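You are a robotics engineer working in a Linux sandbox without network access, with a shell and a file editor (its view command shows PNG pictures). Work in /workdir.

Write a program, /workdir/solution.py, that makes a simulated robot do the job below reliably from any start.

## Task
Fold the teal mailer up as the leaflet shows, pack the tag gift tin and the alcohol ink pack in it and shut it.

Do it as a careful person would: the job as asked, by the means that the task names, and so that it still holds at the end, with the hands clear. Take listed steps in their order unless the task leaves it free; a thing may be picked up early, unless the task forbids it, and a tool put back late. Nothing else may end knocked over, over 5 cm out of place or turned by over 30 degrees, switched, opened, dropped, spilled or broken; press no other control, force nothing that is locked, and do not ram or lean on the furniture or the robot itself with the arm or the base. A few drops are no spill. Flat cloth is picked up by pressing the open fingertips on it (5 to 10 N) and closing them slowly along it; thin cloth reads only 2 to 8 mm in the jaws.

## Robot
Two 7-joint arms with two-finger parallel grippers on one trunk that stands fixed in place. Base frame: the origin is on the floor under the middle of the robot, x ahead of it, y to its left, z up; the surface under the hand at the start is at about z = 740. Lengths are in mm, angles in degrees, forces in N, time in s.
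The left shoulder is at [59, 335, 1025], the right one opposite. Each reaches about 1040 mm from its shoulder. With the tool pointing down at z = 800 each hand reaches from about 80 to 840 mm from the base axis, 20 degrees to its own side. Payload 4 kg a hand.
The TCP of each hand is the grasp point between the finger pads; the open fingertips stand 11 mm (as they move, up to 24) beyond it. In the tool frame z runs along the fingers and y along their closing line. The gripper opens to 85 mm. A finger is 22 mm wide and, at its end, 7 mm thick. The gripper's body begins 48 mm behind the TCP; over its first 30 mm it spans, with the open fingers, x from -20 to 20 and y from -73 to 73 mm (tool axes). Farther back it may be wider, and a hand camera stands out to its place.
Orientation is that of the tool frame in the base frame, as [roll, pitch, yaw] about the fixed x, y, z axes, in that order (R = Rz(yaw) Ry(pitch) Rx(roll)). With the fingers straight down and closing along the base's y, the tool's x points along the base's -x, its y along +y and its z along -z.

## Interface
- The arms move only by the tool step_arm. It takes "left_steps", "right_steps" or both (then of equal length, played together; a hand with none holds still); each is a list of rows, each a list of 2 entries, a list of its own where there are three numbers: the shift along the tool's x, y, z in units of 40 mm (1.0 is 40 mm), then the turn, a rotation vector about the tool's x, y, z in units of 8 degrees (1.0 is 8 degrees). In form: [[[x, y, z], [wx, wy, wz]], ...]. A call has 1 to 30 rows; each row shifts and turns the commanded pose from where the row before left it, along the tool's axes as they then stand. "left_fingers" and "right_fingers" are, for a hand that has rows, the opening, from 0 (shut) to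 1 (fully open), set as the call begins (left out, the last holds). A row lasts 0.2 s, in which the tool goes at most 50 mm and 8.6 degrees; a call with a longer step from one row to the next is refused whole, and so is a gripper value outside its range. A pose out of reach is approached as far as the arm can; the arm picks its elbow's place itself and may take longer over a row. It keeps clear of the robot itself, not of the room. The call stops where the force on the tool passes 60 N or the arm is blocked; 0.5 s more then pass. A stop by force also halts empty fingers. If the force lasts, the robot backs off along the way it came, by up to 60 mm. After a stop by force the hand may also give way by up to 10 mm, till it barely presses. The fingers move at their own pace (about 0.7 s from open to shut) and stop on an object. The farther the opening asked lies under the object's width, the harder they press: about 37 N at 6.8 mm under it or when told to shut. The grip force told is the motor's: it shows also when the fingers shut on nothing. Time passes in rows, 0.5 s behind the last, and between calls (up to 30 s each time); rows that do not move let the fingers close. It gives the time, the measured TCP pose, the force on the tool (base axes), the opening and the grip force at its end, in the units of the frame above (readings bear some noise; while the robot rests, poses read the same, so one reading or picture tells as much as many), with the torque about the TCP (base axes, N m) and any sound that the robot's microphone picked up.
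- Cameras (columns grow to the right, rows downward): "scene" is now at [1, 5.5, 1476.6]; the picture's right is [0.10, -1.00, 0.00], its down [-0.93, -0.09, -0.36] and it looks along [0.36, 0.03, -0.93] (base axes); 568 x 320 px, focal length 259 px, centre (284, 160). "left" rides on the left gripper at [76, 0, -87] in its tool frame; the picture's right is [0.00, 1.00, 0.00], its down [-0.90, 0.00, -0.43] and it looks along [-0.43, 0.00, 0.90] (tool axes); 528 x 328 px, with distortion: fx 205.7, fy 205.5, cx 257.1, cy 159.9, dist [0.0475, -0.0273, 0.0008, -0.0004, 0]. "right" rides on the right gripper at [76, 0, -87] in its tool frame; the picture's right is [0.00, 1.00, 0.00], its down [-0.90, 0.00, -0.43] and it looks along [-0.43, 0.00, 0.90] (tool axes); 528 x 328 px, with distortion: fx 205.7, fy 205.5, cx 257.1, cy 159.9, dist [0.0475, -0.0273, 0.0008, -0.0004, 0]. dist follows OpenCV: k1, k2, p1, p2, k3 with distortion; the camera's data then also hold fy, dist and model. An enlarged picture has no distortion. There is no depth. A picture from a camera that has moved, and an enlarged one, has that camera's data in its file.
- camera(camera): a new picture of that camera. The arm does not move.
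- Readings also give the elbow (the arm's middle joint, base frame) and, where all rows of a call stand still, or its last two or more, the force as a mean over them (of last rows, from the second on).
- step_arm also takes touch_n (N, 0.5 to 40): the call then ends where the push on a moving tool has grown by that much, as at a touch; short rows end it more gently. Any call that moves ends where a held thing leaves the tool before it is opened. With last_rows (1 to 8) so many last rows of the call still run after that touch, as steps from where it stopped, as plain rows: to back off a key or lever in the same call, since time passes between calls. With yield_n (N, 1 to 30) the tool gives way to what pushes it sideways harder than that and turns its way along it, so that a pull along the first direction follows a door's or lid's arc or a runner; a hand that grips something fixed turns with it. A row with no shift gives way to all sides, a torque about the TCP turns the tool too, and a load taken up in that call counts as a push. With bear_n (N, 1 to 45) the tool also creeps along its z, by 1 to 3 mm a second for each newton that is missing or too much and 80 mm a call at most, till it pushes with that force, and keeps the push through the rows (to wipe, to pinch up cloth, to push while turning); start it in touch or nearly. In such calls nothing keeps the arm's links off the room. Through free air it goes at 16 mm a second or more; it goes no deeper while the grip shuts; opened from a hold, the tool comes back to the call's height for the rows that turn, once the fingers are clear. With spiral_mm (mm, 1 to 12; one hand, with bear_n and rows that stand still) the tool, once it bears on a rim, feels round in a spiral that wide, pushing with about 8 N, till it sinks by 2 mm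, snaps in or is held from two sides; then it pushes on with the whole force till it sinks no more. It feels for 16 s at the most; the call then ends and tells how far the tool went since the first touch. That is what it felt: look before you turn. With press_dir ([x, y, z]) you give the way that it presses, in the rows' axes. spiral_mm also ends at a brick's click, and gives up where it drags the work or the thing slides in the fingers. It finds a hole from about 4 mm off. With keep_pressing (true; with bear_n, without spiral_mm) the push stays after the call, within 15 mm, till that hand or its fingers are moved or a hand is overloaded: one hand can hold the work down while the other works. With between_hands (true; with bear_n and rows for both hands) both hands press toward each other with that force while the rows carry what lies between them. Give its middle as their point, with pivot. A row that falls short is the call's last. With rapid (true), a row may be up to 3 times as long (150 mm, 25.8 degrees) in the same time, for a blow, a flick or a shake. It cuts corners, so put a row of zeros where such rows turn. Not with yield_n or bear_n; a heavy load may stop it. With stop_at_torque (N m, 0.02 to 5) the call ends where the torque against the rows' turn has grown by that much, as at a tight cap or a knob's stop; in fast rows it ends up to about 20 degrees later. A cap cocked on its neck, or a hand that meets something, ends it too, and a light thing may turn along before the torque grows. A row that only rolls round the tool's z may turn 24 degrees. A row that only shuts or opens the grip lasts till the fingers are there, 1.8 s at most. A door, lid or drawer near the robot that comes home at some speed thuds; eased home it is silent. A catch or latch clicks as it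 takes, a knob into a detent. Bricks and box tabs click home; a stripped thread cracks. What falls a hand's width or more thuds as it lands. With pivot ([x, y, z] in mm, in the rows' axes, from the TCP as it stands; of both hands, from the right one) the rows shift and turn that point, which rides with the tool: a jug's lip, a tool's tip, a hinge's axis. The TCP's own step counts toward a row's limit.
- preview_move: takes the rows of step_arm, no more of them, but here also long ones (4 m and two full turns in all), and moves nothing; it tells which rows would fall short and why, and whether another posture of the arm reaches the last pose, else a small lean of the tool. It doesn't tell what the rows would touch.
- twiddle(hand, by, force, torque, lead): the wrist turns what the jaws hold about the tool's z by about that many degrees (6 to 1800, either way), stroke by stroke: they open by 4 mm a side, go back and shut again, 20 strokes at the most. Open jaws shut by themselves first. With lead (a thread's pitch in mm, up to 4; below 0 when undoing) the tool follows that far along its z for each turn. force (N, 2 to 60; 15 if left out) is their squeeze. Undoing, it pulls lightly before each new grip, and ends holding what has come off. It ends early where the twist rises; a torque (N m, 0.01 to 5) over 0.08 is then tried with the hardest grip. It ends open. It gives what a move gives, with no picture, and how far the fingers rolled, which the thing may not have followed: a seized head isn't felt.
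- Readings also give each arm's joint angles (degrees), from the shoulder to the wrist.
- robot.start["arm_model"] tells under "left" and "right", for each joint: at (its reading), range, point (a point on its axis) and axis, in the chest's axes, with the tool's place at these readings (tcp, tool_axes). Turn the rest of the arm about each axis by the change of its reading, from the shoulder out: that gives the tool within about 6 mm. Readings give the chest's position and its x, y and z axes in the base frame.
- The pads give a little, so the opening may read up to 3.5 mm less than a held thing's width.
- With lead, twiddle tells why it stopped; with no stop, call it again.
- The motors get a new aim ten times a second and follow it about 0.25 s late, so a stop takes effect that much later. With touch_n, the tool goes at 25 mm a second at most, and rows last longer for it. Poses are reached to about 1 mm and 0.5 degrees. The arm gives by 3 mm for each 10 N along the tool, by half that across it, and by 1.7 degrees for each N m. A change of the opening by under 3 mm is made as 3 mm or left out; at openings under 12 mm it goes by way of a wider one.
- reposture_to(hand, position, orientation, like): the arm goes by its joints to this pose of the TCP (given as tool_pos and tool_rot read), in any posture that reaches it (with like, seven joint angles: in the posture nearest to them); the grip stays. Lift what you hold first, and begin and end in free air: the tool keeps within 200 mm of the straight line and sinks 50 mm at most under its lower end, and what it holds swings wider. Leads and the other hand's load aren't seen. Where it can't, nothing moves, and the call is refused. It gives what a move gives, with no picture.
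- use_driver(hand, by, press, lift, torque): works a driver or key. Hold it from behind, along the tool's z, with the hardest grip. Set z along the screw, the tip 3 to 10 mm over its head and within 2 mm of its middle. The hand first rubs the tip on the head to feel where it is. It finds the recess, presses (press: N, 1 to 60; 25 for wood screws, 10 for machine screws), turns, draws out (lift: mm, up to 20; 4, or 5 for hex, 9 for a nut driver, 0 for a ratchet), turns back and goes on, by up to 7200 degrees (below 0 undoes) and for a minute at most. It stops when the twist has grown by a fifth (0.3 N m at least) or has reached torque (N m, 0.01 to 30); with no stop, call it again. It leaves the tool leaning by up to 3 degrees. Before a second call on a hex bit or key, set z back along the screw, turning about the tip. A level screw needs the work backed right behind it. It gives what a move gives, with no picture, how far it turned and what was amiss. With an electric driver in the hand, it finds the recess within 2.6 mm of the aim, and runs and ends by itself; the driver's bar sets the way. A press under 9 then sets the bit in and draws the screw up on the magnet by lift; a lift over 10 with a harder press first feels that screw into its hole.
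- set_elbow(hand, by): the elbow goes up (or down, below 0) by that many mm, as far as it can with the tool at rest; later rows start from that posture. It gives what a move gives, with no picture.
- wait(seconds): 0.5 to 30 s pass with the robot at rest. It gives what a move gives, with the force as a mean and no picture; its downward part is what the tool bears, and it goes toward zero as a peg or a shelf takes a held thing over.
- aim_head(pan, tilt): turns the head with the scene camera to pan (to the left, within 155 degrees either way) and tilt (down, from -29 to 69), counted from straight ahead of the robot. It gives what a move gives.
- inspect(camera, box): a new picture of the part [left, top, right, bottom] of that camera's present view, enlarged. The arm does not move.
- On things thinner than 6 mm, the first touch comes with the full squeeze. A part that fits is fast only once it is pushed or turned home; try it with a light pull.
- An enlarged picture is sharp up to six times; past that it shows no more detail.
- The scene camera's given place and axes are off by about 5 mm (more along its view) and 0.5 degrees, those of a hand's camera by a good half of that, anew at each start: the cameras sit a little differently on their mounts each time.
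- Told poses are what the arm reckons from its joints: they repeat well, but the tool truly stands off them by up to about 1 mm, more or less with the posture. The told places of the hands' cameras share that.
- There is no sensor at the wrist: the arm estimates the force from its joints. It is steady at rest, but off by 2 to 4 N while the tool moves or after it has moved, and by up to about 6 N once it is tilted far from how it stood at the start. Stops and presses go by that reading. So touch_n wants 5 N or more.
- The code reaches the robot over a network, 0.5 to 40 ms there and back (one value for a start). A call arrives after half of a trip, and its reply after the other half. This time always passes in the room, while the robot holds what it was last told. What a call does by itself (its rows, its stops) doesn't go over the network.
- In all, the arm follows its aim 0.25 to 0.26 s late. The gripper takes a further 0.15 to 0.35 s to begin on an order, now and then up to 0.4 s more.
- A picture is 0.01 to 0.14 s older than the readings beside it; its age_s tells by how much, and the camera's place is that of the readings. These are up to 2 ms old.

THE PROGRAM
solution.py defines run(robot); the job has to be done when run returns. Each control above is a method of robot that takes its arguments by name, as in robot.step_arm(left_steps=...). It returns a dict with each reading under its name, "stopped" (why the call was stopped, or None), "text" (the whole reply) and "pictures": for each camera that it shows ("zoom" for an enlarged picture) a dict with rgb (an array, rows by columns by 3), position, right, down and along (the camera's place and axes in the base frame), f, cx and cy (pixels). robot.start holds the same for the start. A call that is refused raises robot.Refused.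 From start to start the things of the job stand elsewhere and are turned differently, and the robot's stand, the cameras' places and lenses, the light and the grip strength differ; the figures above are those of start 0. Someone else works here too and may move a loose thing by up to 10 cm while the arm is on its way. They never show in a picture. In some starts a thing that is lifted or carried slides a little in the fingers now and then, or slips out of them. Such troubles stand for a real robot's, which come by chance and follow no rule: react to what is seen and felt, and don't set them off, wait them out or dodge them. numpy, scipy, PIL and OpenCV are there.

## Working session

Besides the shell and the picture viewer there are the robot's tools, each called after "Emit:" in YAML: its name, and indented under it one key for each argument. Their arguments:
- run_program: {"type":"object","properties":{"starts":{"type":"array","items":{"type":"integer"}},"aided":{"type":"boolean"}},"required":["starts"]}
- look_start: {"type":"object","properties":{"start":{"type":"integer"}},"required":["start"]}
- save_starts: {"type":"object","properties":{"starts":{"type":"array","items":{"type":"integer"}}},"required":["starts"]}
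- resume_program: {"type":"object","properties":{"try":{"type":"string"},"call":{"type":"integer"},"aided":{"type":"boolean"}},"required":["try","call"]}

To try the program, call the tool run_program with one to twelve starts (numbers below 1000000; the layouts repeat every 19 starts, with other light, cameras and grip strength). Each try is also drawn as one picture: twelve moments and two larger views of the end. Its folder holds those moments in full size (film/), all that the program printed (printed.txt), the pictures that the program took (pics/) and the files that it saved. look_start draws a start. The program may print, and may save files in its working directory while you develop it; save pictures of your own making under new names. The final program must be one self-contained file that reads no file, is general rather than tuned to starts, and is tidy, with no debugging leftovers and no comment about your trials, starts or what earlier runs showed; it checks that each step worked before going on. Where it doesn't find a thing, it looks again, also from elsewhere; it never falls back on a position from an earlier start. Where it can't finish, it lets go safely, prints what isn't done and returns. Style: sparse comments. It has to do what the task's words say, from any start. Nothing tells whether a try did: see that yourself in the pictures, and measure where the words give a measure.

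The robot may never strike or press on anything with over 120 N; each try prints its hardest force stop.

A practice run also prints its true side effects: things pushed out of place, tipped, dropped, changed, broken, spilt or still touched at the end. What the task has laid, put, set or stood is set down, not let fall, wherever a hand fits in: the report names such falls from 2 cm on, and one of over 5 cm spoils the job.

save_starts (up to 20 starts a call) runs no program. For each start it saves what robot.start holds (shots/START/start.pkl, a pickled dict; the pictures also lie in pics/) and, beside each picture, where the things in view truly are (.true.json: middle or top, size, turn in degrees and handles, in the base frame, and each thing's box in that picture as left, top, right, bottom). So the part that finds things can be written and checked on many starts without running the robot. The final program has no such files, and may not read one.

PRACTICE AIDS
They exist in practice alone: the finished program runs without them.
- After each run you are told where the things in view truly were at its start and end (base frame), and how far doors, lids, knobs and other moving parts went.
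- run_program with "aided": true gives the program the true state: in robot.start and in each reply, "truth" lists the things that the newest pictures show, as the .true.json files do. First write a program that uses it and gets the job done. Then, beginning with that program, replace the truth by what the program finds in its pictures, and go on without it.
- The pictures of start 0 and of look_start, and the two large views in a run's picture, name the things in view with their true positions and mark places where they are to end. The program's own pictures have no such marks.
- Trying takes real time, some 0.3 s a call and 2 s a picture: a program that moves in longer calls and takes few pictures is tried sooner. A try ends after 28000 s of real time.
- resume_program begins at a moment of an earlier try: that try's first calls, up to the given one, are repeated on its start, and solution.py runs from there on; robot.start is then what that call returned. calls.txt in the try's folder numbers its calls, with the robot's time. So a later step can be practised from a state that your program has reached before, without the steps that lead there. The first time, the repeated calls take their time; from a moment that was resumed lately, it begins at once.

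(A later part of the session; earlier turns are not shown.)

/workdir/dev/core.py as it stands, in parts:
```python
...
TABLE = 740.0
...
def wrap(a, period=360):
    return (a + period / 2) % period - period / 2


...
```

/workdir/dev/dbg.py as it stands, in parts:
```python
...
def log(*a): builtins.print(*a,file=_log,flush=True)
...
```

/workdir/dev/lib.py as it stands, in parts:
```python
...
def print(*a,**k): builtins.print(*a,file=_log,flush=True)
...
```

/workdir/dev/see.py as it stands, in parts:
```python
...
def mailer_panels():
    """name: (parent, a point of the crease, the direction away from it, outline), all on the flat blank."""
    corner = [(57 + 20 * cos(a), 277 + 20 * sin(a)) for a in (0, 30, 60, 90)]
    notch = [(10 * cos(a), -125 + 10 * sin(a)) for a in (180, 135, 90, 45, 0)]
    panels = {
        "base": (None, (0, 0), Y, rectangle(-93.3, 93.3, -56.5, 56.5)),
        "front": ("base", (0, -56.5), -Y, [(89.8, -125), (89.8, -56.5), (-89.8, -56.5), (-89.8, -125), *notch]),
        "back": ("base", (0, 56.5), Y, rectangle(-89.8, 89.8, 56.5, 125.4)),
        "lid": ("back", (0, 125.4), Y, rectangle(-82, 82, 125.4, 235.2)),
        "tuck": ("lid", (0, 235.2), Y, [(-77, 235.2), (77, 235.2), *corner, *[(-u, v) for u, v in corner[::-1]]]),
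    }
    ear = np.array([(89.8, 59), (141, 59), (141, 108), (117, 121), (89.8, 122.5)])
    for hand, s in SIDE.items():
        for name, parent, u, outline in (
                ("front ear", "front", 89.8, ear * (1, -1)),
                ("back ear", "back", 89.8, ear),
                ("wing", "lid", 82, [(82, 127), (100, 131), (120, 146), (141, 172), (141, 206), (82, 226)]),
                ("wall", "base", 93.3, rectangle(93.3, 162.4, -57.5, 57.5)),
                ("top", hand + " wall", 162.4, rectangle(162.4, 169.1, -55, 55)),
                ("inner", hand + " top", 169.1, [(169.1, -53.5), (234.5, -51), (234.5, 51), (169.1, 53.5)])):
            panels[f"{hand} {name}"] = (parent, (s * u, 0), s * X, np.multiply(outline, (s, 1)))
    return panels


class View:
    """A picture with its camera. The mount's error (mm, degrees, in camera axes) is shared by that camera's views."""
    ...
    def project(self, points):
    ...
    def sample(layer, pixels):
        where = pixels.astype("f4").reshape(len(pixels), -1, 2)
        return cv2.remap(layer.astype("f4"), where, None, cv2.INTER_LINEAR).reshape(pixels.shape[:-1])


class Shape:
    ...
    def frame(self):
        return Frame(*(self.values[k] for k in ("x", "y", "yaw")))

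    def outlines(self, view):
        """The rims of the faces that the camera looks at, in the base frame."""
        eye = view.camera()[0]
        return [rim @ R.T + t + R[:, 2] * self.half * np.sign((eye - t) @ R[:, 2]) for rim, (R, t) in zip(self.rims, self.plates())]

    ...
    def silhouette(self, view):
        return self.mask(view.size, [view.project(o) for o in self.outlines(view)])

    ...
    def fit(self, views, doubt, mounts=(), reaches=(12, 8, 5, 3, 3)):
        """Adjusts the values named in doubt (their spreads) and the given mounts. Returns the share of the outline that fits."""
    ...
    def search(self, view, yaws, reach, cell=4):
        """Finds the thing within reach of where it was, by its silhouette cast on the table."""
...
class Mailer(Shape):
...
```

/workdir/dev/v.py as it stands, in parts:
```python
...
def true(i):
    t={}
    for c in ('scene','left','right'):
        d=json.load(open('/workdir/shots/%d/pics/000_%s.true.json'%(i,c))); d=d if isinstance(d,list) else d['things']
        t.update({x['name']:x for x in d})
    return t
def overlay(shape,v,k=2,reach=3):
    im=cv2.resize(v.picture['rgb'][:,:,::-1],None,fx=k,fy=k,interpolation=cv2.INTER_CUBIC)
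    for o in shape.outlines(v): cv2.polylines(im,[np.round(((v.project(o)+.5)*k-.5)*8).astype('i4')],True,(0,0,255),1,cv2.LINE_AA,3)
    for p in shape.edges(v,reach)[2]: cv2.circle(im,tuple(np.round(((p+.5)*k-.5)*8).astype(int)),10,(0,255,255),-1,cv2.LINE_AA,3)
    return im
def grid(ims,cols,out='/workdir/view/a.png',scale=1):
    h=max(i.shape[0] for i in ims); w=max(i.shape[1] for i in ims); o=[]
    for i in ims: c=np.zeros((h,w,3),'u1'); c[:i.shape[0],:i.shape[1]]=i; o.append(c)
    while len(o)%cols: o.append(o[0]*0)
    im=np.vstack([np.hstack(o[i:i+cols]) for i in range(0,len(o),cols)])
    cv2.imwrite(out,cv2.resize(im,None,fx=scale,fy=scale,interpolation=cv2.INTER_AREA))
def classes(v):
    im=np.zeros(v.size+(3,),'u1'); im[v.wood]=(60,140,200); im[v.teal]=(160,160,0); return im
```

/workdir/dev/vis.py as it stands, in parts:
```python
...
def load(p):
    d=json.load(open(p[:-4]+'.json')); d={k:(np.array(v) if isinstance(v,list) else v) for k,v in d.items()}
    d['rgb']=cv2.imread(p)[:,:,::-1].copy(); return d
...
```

```bash
cd /workdir; cat > /tmp/t2.py <<'E'
exec(open('/workdir/dev/v.py').read())
for run in ('060_start32','060_start21'):
    M={c:np.zeros(6) for c in ('scene','left','right')}; V={}
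    for f in sorted(glob.glob('/workdir/runs/%s/d_*.pkl'%run)):
        d=pickle.load(open(f,'rb')); k=f.split('d_')[-1][:-4]
        c='right' if k=='zoomr' else 'scene' if k in('zoom','s0') else k[:-1]
        V[k]=View(list(d['pics'].values())[0],M[c]); t=d['truth'].get('teal mailer',None) or t
    m=Mailer(); m.search(V['s0'],np.arange(0,360,5),260); m.fit([V['s0']],dict(x=20,y=20,yaw=8))
    e=lambda:np.r_[m.frame.o[:2]-t['centre'][:2],wrap(m.values['yaw']-t['yaw'])]
    for ks in (['s0','left0','right0'],['zoom','left0','right0','left1','right1'],[k for k in V if k!='zoomr']):
        q=m.fit([V[k] for k in ks],dict(x=20,y=20,yaw=8),list(M.values()))
        print(run,len(ks),'%.2f'%q,e(),'rms %.2f mean %.2f'%(m.miss.std(),m.miss.mean()),*M.values())
grid([overlay(m,V[k],2) for k in ('left2','right2','zoom','zoomr')],2,scale=.85)
E
python3 /tmp/t2.py
```

```text
060_start32 3 0.97 [-3.26  1.54  0.34] rms 0.32 mean 0.04 [ 0.59  0.73  0.95  0.01  0.03 -0.08] [-1.75  0.21  2.59 -0.04 -0.    0.24] [ 2.34 -0.41 -1.73  0.07  0.07 -0.06]
060_start32 5 0.97 [-0.32 -0.05  0.21] rms 0.37 mean 0.02 [ 0.35 -1.39  7.75 -0.03 -0.03 -0.23] [-2.65  2.73  4.27  0.01  0.09  0.17] [ 1.45  1.17 -0.95  0.1   0.16 -0.19]
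060_start32 8 0.97 [-0.34 -0.06  0.2 ] rms 0.33 mean 0.06 [ 1.52 -0.18  6.64 -0.09  0.03 -0.25] [-2.63  2.74  4.25  0.01  0.1   0.17] [ 1.45  1.12 -0.95  0.1   0.16 -0.2 ]
060_start21 3 0.96 [-0.08 -0.68 -0.33] rms 0.35 mean 0.09 [ 0.03  2.64 -0.26  0.3  -0.04 -0.23] [-0.15  0.96 -1.31 -0.    0.    0.17] [0.18 1.01 3.52 0.17 0.15 0.04]
060_start21 5 0.95 [-0.53  0.52 -0.29] rms 0.44 mean 0.01 [-0.5   2.93  1.8   0.31 -0.   -0.24] [ 1.25  1.77 -3.13 -0.11 -0.12  0.09] [ 0.96 -0.3   3.57  0.3   0.1   0.03]
060_start21 10 0.97 [ 0.2   0.64 -0.37] rms 0.44 mean 0.05 [-0.75  3.08  1.28  0.25 -0.02 -0.31] [ 2.13  0.5  -0.92  0.06  0.1   0.23] [ 0.26  0.38  3.8   0.19  0.03 -0.12]
```

View /workdir/view/a.png

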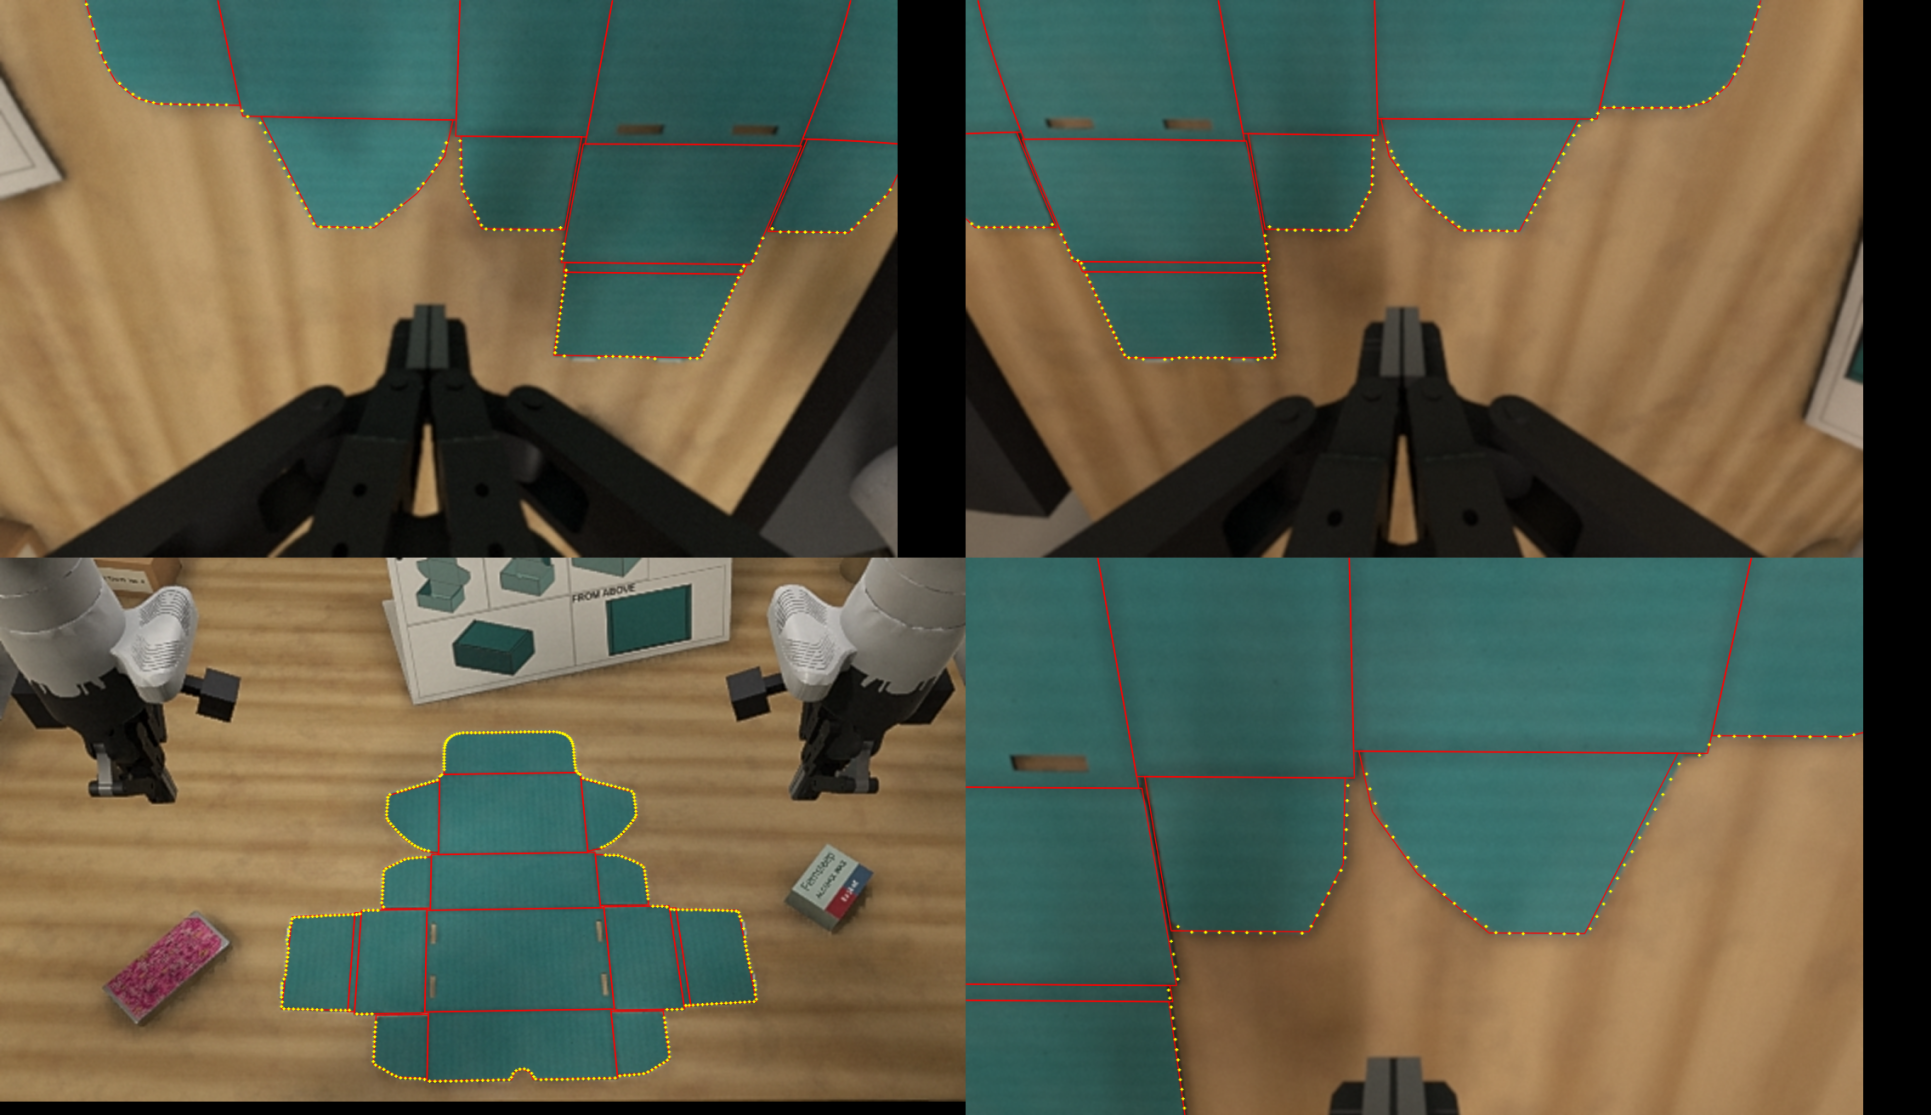

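```bash
cd /workdir; sed -i 's/(141, 206), (82, 226)\]/(141, 206.5), (82, 228)]/' dev/see.py; cat > /tmp/t3.py <<'E'
exec(open('/workdir/dev/v.py').read())
ims=[]
for i in range(19):
    s=pickle.load(open('/workdir/shots/%d/start.pkl'%i,'rb')); T=true(i)
    for c,n in (('left','tag gift tin'),('right','alcohol ink pack')):
        v=View(s['pictures'][c],np.zeros(6)); p=v.project(np.array(T[n]['centre'])).astype(int)
        if not(45<p[0]<480 and 45<p[1]<280): continue
        sl=np.s_[p[1]-45:p[1]+45,p[0]-45:p[0]+45]
        d=np.hypot(v.tint[...,0]/v.yellow,v.tint[...,1]/0.5)
        ims.append(cv2.resize(np.hstack([v.picture['rgb'][sl][:,:,::-1],np.dstack([np.clip(d[sl]*255,0,255).astype('u1')]*3),classes(v)[sl]]),None,fx=1.4,fy=1.4))
grid(ims,5)
E
python3 /tmp/t3.py
```

```text
(no output)
```

View /workdir/view/a.png

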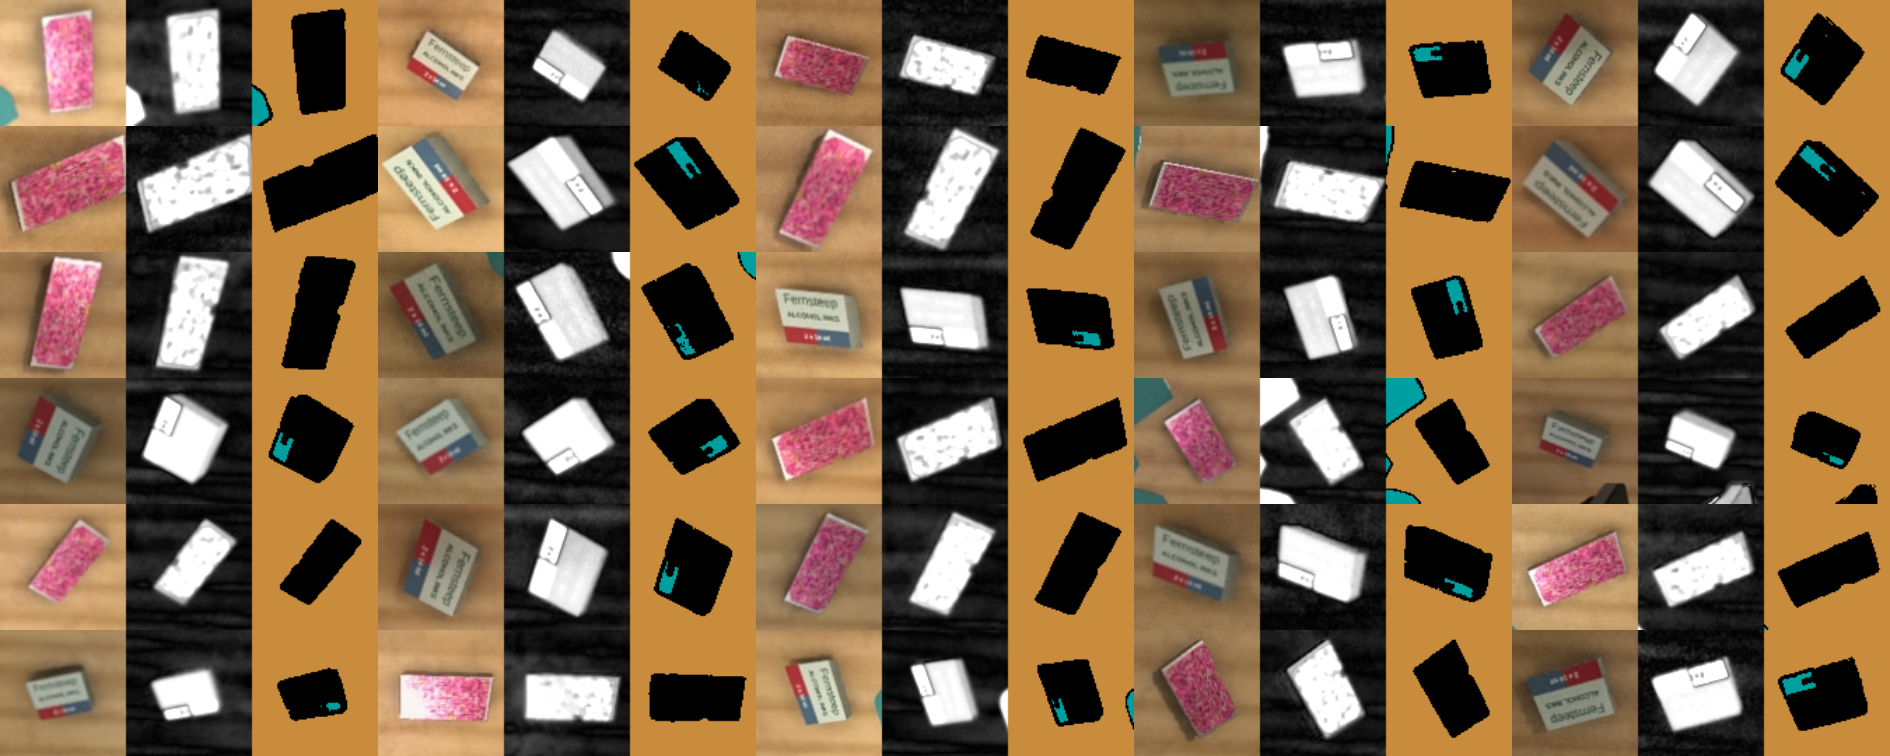

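```bash
cd /workdir; cat > /tmp/t4.py <<'E'
exec(open('/workdir/dev/v.py').read())
ims=[]
for i in range(19):
    s=pickle.load(open('/workdir/shots/%d/start.pkl'%i,'rb')); T=true(i)
    M={c:np.zeros(6) for c in s['pictures']}; V={c:View(p,M[c]) for c,p in s['pictures'].items()}
    m=Mailer(); m.values.update(x=T['teal mailer']['centre'][0],y=T['teal mailer']['centre'][1],yaw=T['teal mailer']['yaw'])
    m.fit(list(V.values()),dict(x=2,y=2,yaw=1),list(M.values())); v=V['scene']
    xs,ys=np.arange(1000,60,-4.),np.arange(760,-760,-4.)
    G=np.stack(np.meshgrid(xs,ys,[TABLE],indexing='ij'),-1)[:,:,0]; P=v.project(G)
    im=np.dstack([v.sample(v.picture['rgb'][...,k],P) for k in (2,1,0)])
    wood=v.sample(v.wood,P)>.5
    L=np.log(im[...,2]+8)[:,abs(ys)<420]; g=np.median(L[:-2]-L[2:],1); x=xs[1:-1]
    k=np.argmax(g*(x<480)); first=np.argmax((g>0.5*g[k])*(x<480))
    c=T['teal mailer']; Y0=[o[:,0].min() for o in m.outlines(v)]
    print(i,'edge',x[k],'%.2f'%g[k],'first',x[first],'table max %.2f'%g[(x>x[k]+16)&(x<520)].max(),'floor max %.2f'%g[x<x[k]-16].max(),'blank min x %.0f'%min(Y0))
    im=im.astype('u1'); im[~wood]=im[~wood]//2+np.array([100,0,0],'u1'); cv2.line(im,(0,k+1),(400,k+1),(0,0,255),1); ims.append(im)
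grid(ims,5)
E
python3 /tmp/t4.py
```

```text
0 edge 248.0 0.55 first 252.0 table max 0.03 floor max 0.41 blank min x 249
1 edge 252.0 0.65 first 256.0 table max 0.03 floor max 0.59 blank min x 275
2 edge 200.0 1.01 first 200.0 table max 0.05 floor max 0.24 blank min x 219
3 edge 252.0 0.69 first 252.0 table max 0.04 floor max 0.38 blank min x 230
4 edge 164.0 0.62 first 252.0 table max 0.42 floor max 0.01 blank min x 266
5 edge 164.0 0.90 first 300.0 table max 0.57 floor max 0.02 blank min x 371
6 edge 200.0 0.84 first 204.0 table max 0.04 floor max 0.27 blank min x 222
7 edge 200.0 0.72 first 204.0 table max 0.03 floor max 0.30 blank min x 213
8 edge 200.0 0.77 first 204.0 table max 0.04 floor max 0.31 blank min x 227
9 edge 160.0 0.64 first 352.0 table max 0.38 floor max 0.01 blank min x 321
10 edge 252.0 0.55 first 252.0 table max 0.03 floor max 0.55 blank min x 251
11 edge 164.0 0.62 first 252.0 table max 0.44 floor max 0.01 blank min x 312
12 edge 200.0 0.84 first 204.0 table max 0.04 floor max 0.32 blank min x 230
13 edge 160.0 0.76 first 300.0 table max 0.58 floor max 0.02 blank min x 352
14 edge 252.0 0.62 first 252.0 table max 0.03 floor max 0.50 blank min x 261Traceback (most recent call last):
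  File "/tmp/t4.py", line 15, in <module>
    print(i,'edge',x[k],'%.2f'%g[k],'first',x[first],'table max %.2f'%g[(x>x[k]+16)&(x<520)].max(),'floor max %.2f'%g[x<x[k]-16].max(),'blank min x %.0f'%min(Y0))
                                                                                                                    ~~~~~~~~~~~~~~~~^^
    return umr_maximum(a, axis, None, out, keepdims, initial, where)
ValueError: zero-size array to reduction operation maximum which has no identity
```

View /workdir/view/a.png

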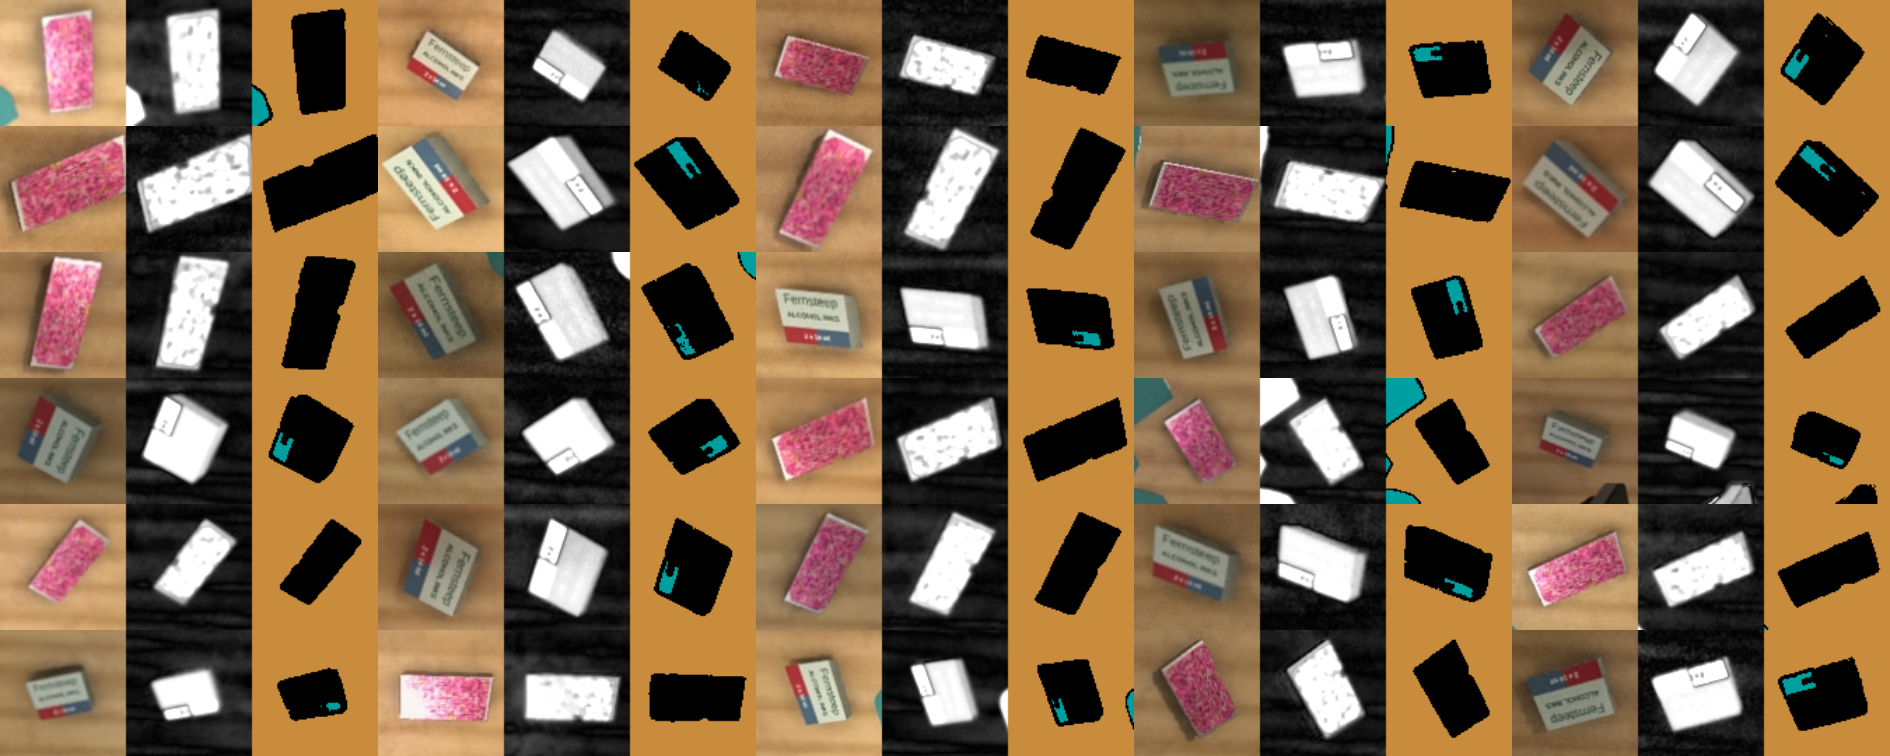

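```bash
cd /workdir; python3 - <<'E'
s=open('/tmp/t4.py').read()
i=s.index("    k=np.argmax(g*"); j=s.index("    im=im.astype")
s=s[:i]+'''    k=np.argmax((g>0.2)*(x<520))
    foot=np.where(~wood&(xs[:,None]>x[k]+330)&(v.sample(cv2.dilate(m.silhouette(v),np.ones((7,7))),P)<.5),xs[:,None],2000).min(0)
    print(i,'edge',x[k],'%.2f'%g[k:k+2].max(),'foot',foot[abs(ys)<300].min(),'at',ys[abs(ys)<300][foot[abs(ys)<300].argmin()],'y range',ys[wood[k-8]].max(),ys[wood[k-8]].min())
'''+s[j:]
open('/tmp/t4.py','w').write(s)
E
python3 /tmp/t4.py
```

```text
0 edge 252.0 0.55 foot 776.0 at -172.0 y range 748.0 -608.0
1 edge 256.0 0.65 foot 720.0 at 192.0 y range 712.0 -608.0
2 edge 204.0 1.01 foot 692.0 at 72.0 y range 696.0 -608.0
3 edge 252.0 0.69 foot 744.0 at -124.0 y range 732.0 -608.0
4 edge 252.0 0.42 foot 696.0 at -92.0 y range 712.0 -612.0
5 edge 304.0 0.57 foot 732.0 at -292.0 y range 736.0 -608.0
6 edge 204.0 0.84 foot 692.0 at -136.0 y range 728.0 -608.0
7 edge 204.0 0.72 foot 684.0 at 116.0 y range 732.0 -556.0
8 edge 204.0 0.77 foot 744.0 at 212.0 y range 760.0 -556.0
9 edge 352.0 0.38 foot 756.0 at -256.0 y range 760.0 -608.0
10 edge 252.0 0.55 foot 700.0 at -188.0 y range 724.0 -604.0
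11 edge 252.0 0.44 foot 708.0 at -76.0 y range 760.0 -556.0
12 edge 204.0 0.84 foot 664.0 at 192.0 y range 760.0 -608.0
13 edge 300.0 0.58 foot 704.0 at -296.0 y range 760.0 -560.0
14 edge 252.0 0.62 foot 736.0 at 208.0 y range 652.0 -608.0
15 edge 304.0 0.64 foot 808.0 at -160.0 y range 760.0 -560.0
16 edge 304.0 0.68 foot 764.0 at 188.0 y range 736.0 -556.0
17 edge 204.0 1.01 foot 648.0 at -296.0 y range 712.0 -708.0
18 edge 252.0 0.44 foot 584.0 at 296.0 y range 624.0 -592.0
```

View /workdir/view/a.png

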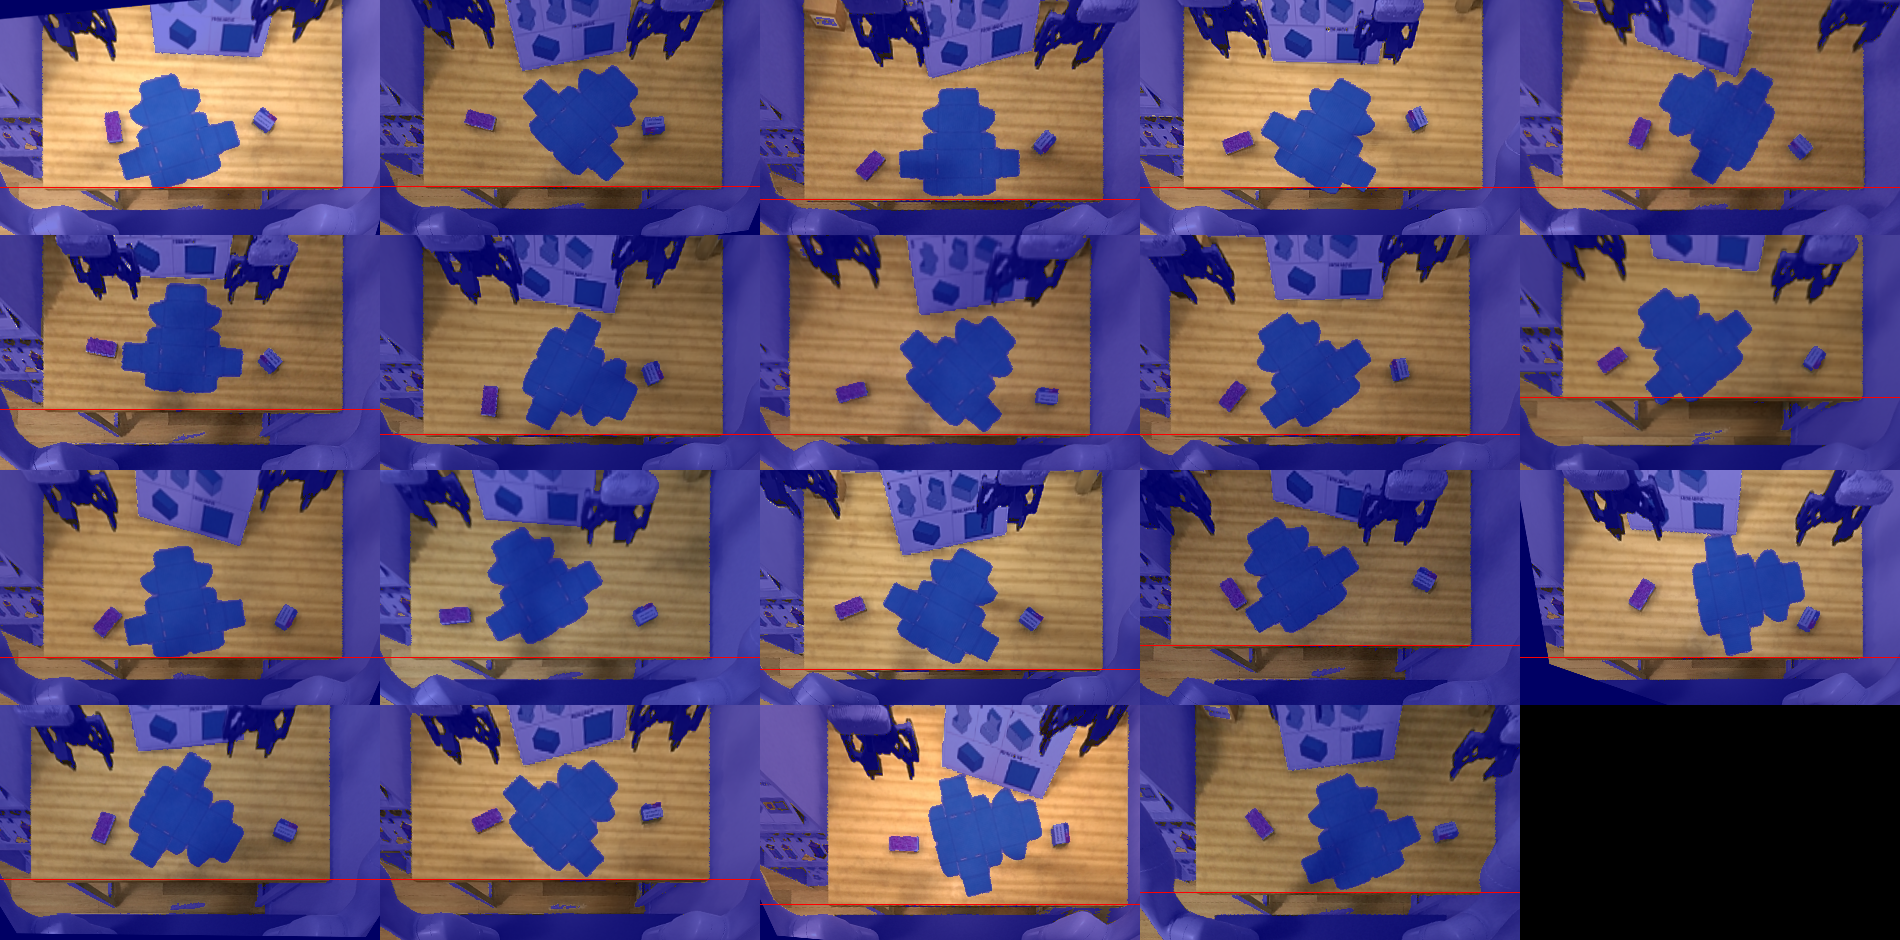

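```bash
cd /workdir; grep -l -i "drag\|slide" runs/*/solution.py | head -30 | tr '\n' ' '; echo; for r in $(grep -l "slide from" runs/*/log.txt runs/*/printed.txt 2>/dev/null | head -8); do echo $r; grep -B4 "slide from" $r | cut -c1-200 | head -8; done; f=$(grep -l "def slide" runs/*/solution.py | head -1); echo $f; grep -A28 "def slide" $f
```

```text
runs/010_start5/solution.py runs/011_start5/solution.py runs/012_start5/solution.py runs/023_start2/solution.py runs/024_start2/solution.py runs/025_start2/solution.py runs/026_start10/solution.py runs/027_start10/solution.py runs/028_start10/solution.py runs/029_start10/solution.py runs/030_start10/solution.py runs/031_start10/solution.py runs/032_start10/solution.py runs/033_start10/solution.py runs/034_start10/solution.py runs/035_start10/solution.py runs/036_start10/solution.py runs/037_start10/solution.py runs/038_start10/solution.py runs/039_start10/solution.py runs/040_start10/solution.py runs/041_start10/solution.py runs/042_start10/solution.py runs/043_start10/solution.py runs/044_start10/solution.py runs/045_start10/solution.py runs/046_start10/solution.py runs/047_start10/solution.py runs/048_start10/solution.py runs/049_start10/solution.py 
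runs/024_start2/log.txt
== stand_by()
== slide(Frame(410,0,-90),{'left':(-135,-10),'right':(135,-10)})
press t=97.3 | l e[-0.8 -1.3  2. ] F[0.2 0.3 5.5] w0.0 j19,93 | r e[ 1.1 -0.1  2. ] F[ 1.9 -0.7  6.6] w0.0 j17,97
slid t=99.6 | l e[-3.  -2.3  4.1] F[-5.1 -2.7 12.6] w0.0 j28,108 | r e[-1.6 -1.1  3.9] F[-6.4 -3.7 10.5] w0.0 j29,106
slide from [346. -34. 740.] -90.0 goal [410.   0. 740.] -90 got [394.  -9. 740.] -90.0
runs/026_start10/log.txt
== slide(Frame(330,0,-90),6,25)
press t=4.0 | l e[-0.  -0.2  1.8] F[-0.6 -0.4  5.9] w0.0 j20,139 | r e[-0.1  0.   1.8] F[-3.   0.7  4.8] w0.0 j29,113
slid t=5.6 | l e[0.8 0.2 2.2] F[2.3 1.6 6.1] w0.0 j16,132 | r e[1.5 0.8 2.2] F[1.4 1.6 6.6] w0.0 j17,104
slide from [390.  22. 740.] -80.0 goal [330.   0. 740.] -90 got [353.   5. 740.] -84.0
== slide(Frame(330,0,-120),6,25)
press t=9.5 | l e[-0.5  0.   1.9] F[-0.4  0.1  6.8] w0.0 j14,130 | r e[ 0.3 -0.5  2.2] F[ 0.4 -0.9  4.1] w0.0 j27,112
slid t=11.3 | l e[ 0.2 -0.4  2. ] F[0.  0.8 5.8] w0.0 j19,134 | r e[2.2 0.5 2.7] F[ 2.7 -0.2  6.2] w0.0 j13,100
slide from [353.   5. 740.] -84.0 goal [330.   0. 740.] -120 got [342.  -1. 740.] -95.0
runs/027_start10/log.txt
== turn(Frame(340,10,-125))
touch t=8.4 | l e[-0.1 -0.   1.4] F[0.3 0.2 4.6] w0.0 j35,46 | r e[0.  0.6 1.8] F[-0.7 -1.   4.1] w0.0 j48,56
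shoved t=13.2 | l e[-0.1 -0.2  0.5] F[-1.   1.   2.7] w0.0 j49,70 | r e[ 0.4 -0.5  0.9] F[ 0.2  0.8 -0.9] w0.0 j21,13
slide from [390.  22. 740.] -80.0 goal [340.  10. 740.] -125 got [344.  15. 740.] -125.0
== turn(Frame(320,10,-90))
touch t=19.9 | l e[-0.2  0.5  1.3] F[0.8 0.3 2.6] w0.0 j50,75 | r e[0.3 0.2 1.7] F[ 1.2 -0.3  5. ] w0.0 j21,13
shoved t=24.1 | l e[-0.7  0.1  0.7] F[0.9 3.2 3. ] w0.0 j32,43 | r e[1.2 0.2 0.9] F[ 4.9 -0.1  5.9] w0.0 j36,37
slide from [344.  15. 740.] -125.0 goal [320.  10. 740.] -90 got [319.  13. 740.] -92.0
runs/028_start10/log.txt
== turn(Frame(355,10,-90))
touch t=8.6 | l e[-0.3  0.1  1.5] F[0.7 1.2 4. ] w0.0 j36,46 | r e[-0.2  0.2  1.8] F[-0.5 -0.8  3.5] w0.0 j48,56
shoved t=13.2 | l e[-0.3 -0.2  0.8] F[-1.6  0.7  3.4] w0.0 j37,46 | r e[0.5 0.2 0.8] F[0.9 0.4 1.3] w0.0 j39,42
slide from [390.  22. 740.] -80.0 goal [355.  10. 740.] -90 got [356.  16. 740.] -90.0
--
 >> rest t=91.3 LBE=-0.8 LID=1.4 RBE=-0.8 RLW=1.5 M[-1. -2.  2.] y-91 t0
== advance(Frame(470,10,-90))
touch t=96.2 | l e[ 0.5 -0.2  1.7] F[1.2 1.3 1.8] w0.0 j16,86 | r e[-0.   0.1  1.6] F[-0.5 -1.7  5.4] w0.0 j18,83
runs/035_start10/log.txt
== turn(Frame(355,10,-90))
touch t=9.4 | l e[ 0.3 -0.4  1.2] F[0.9 0.  4.9] w0.0 j35,56 | r e[-0.2  0.2  1.8] F[-0.2 -0.4  3.6] w0.0 j48,54
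shoved t=12.4 | l e[ 0.6 -0.8  0.9] F[-0.5  0.8  3.1] w0.0 j35,56 | r e[ 0.1 -0.1  0.9] F[0.5 2.7 3.5] w0.0 j39,41
slide from [390.  22. 740.] -80.0 goal [355.  10. 740.] -90 got [355.  15. 740.] -90.0
--
 >> rest t=85.2 LBE=-1.2 LID=29 RBE=-1.2 RLW=1.5 M[-1. -2.  2.] y-91 t0
== advance(Frame(470,10,-90))
touch t=91.1 | l e[-0.4  0.4  1.7] F[-0.4  2.2  4.4] w0.0 j15,88 | r e[ 0.9 -0.4  1.8] F[0.1 0.3 1. ] w0.0 j18,82
runs/042_start10/log.txt
== turn(Frame(355,10,-90))
touch t=8.9 | l e[-0.1 -0.5  1.3] F[0.1 0.5 3.5] w0.0 j34,55 | r e[ 0.2 -0.2  1.7] F[ 0.5 -1.6  3.6] w0.0 j49,55
shoved t=12.2 | l e[ 0.6 -0.4  0.7] F[-0.3  1.7  2.7] w0.0 j36,57 | r e[ 0.6 -0.6  0.8] F[-1.7  2.3  3.6] w0.0 j39,41
slide from [390.  22. 740.] -80.0 goal [355.  10. 740.] -90 got [355.  15. 740.] -90.0
--
 >> rest t=77.9 LBE=-18 RBE=-18 M[-1.  0.  1.] y-91 t0
== advance(Frame(470,10,-90))
touch t=85.3 | l e[0.1 0.5 1.7] F[1.7 1.  2.8] w0.0 j14,88 | r e[-0.2  0.   1.8] F[1.3 1.  4.1] w0.0 j19,81
runs/023_start2/solution.py
    def slide(self, goal, grips, force=12):
        """Presses two places of the blank and takes it to the goal."""
        start, table = self.box, Frame(0, 0, 0)
        leans = {h: (0, -10 * SIDE[h]) for h in HANDS}

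        def poses(frame, z):
            return {h: table.pose(table.local(frame.world((*grips[h], CARD + z[h]))), -180, leans[h], lowest(-180, leans[h])) for h in HANDS}

        z = {h: 8 for h in HANDS}
        high = poses(start, {h: 90 for h in HANDS})
        self.arms.go({h: [high[h], p] for h, p in poses(start, z).items()}, {h: 0 for h in HANDS})
        tare = {h: self.arms.force(h)[2] for h in HANDS}
        z = {h: -3 for h in HANDS}
        self.arms.go(poses(start, z), speed=5)
        z = {h: z[h] + np.clip((self.arms.force(h)[2] - tare[h] - force) / 2.8, -4, 2) for h in HANDS}
        show(self.arms, table, 'press')
        turn = wrap(goal.yaw - start.yaw)
        steps = [poses(Frame(*(start.o + s * (goal.o - start.o))[:2], start.yaw + s * turn), z) for s in np.linspace(0, 1, 2 + int(abs(turn) / 6))]
        self.arms.go({h: [p[h] for p in steps] for h in HANDS}, speed=10)
        show(self.arms, table, 'slid')
        self.arms.go({h: [self.arms.measured(h) + vec(0, 0, dz, 0, 0, 0) for dz in (3, 100)] for h in HANDS})
        self.locate()
        log('slide from', start.o, start.yaw, 'goal', goal.o, goal.yaw, 'got', self.box.o, self.box.yaw)

    def fold_front(self):
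        self.stand_by()
        self.locate()
        self.hold("left", (0, 25), -90, (-26, 0), (0, 4, 24))
        hinge = vec(24, -56.5, HALF)
```

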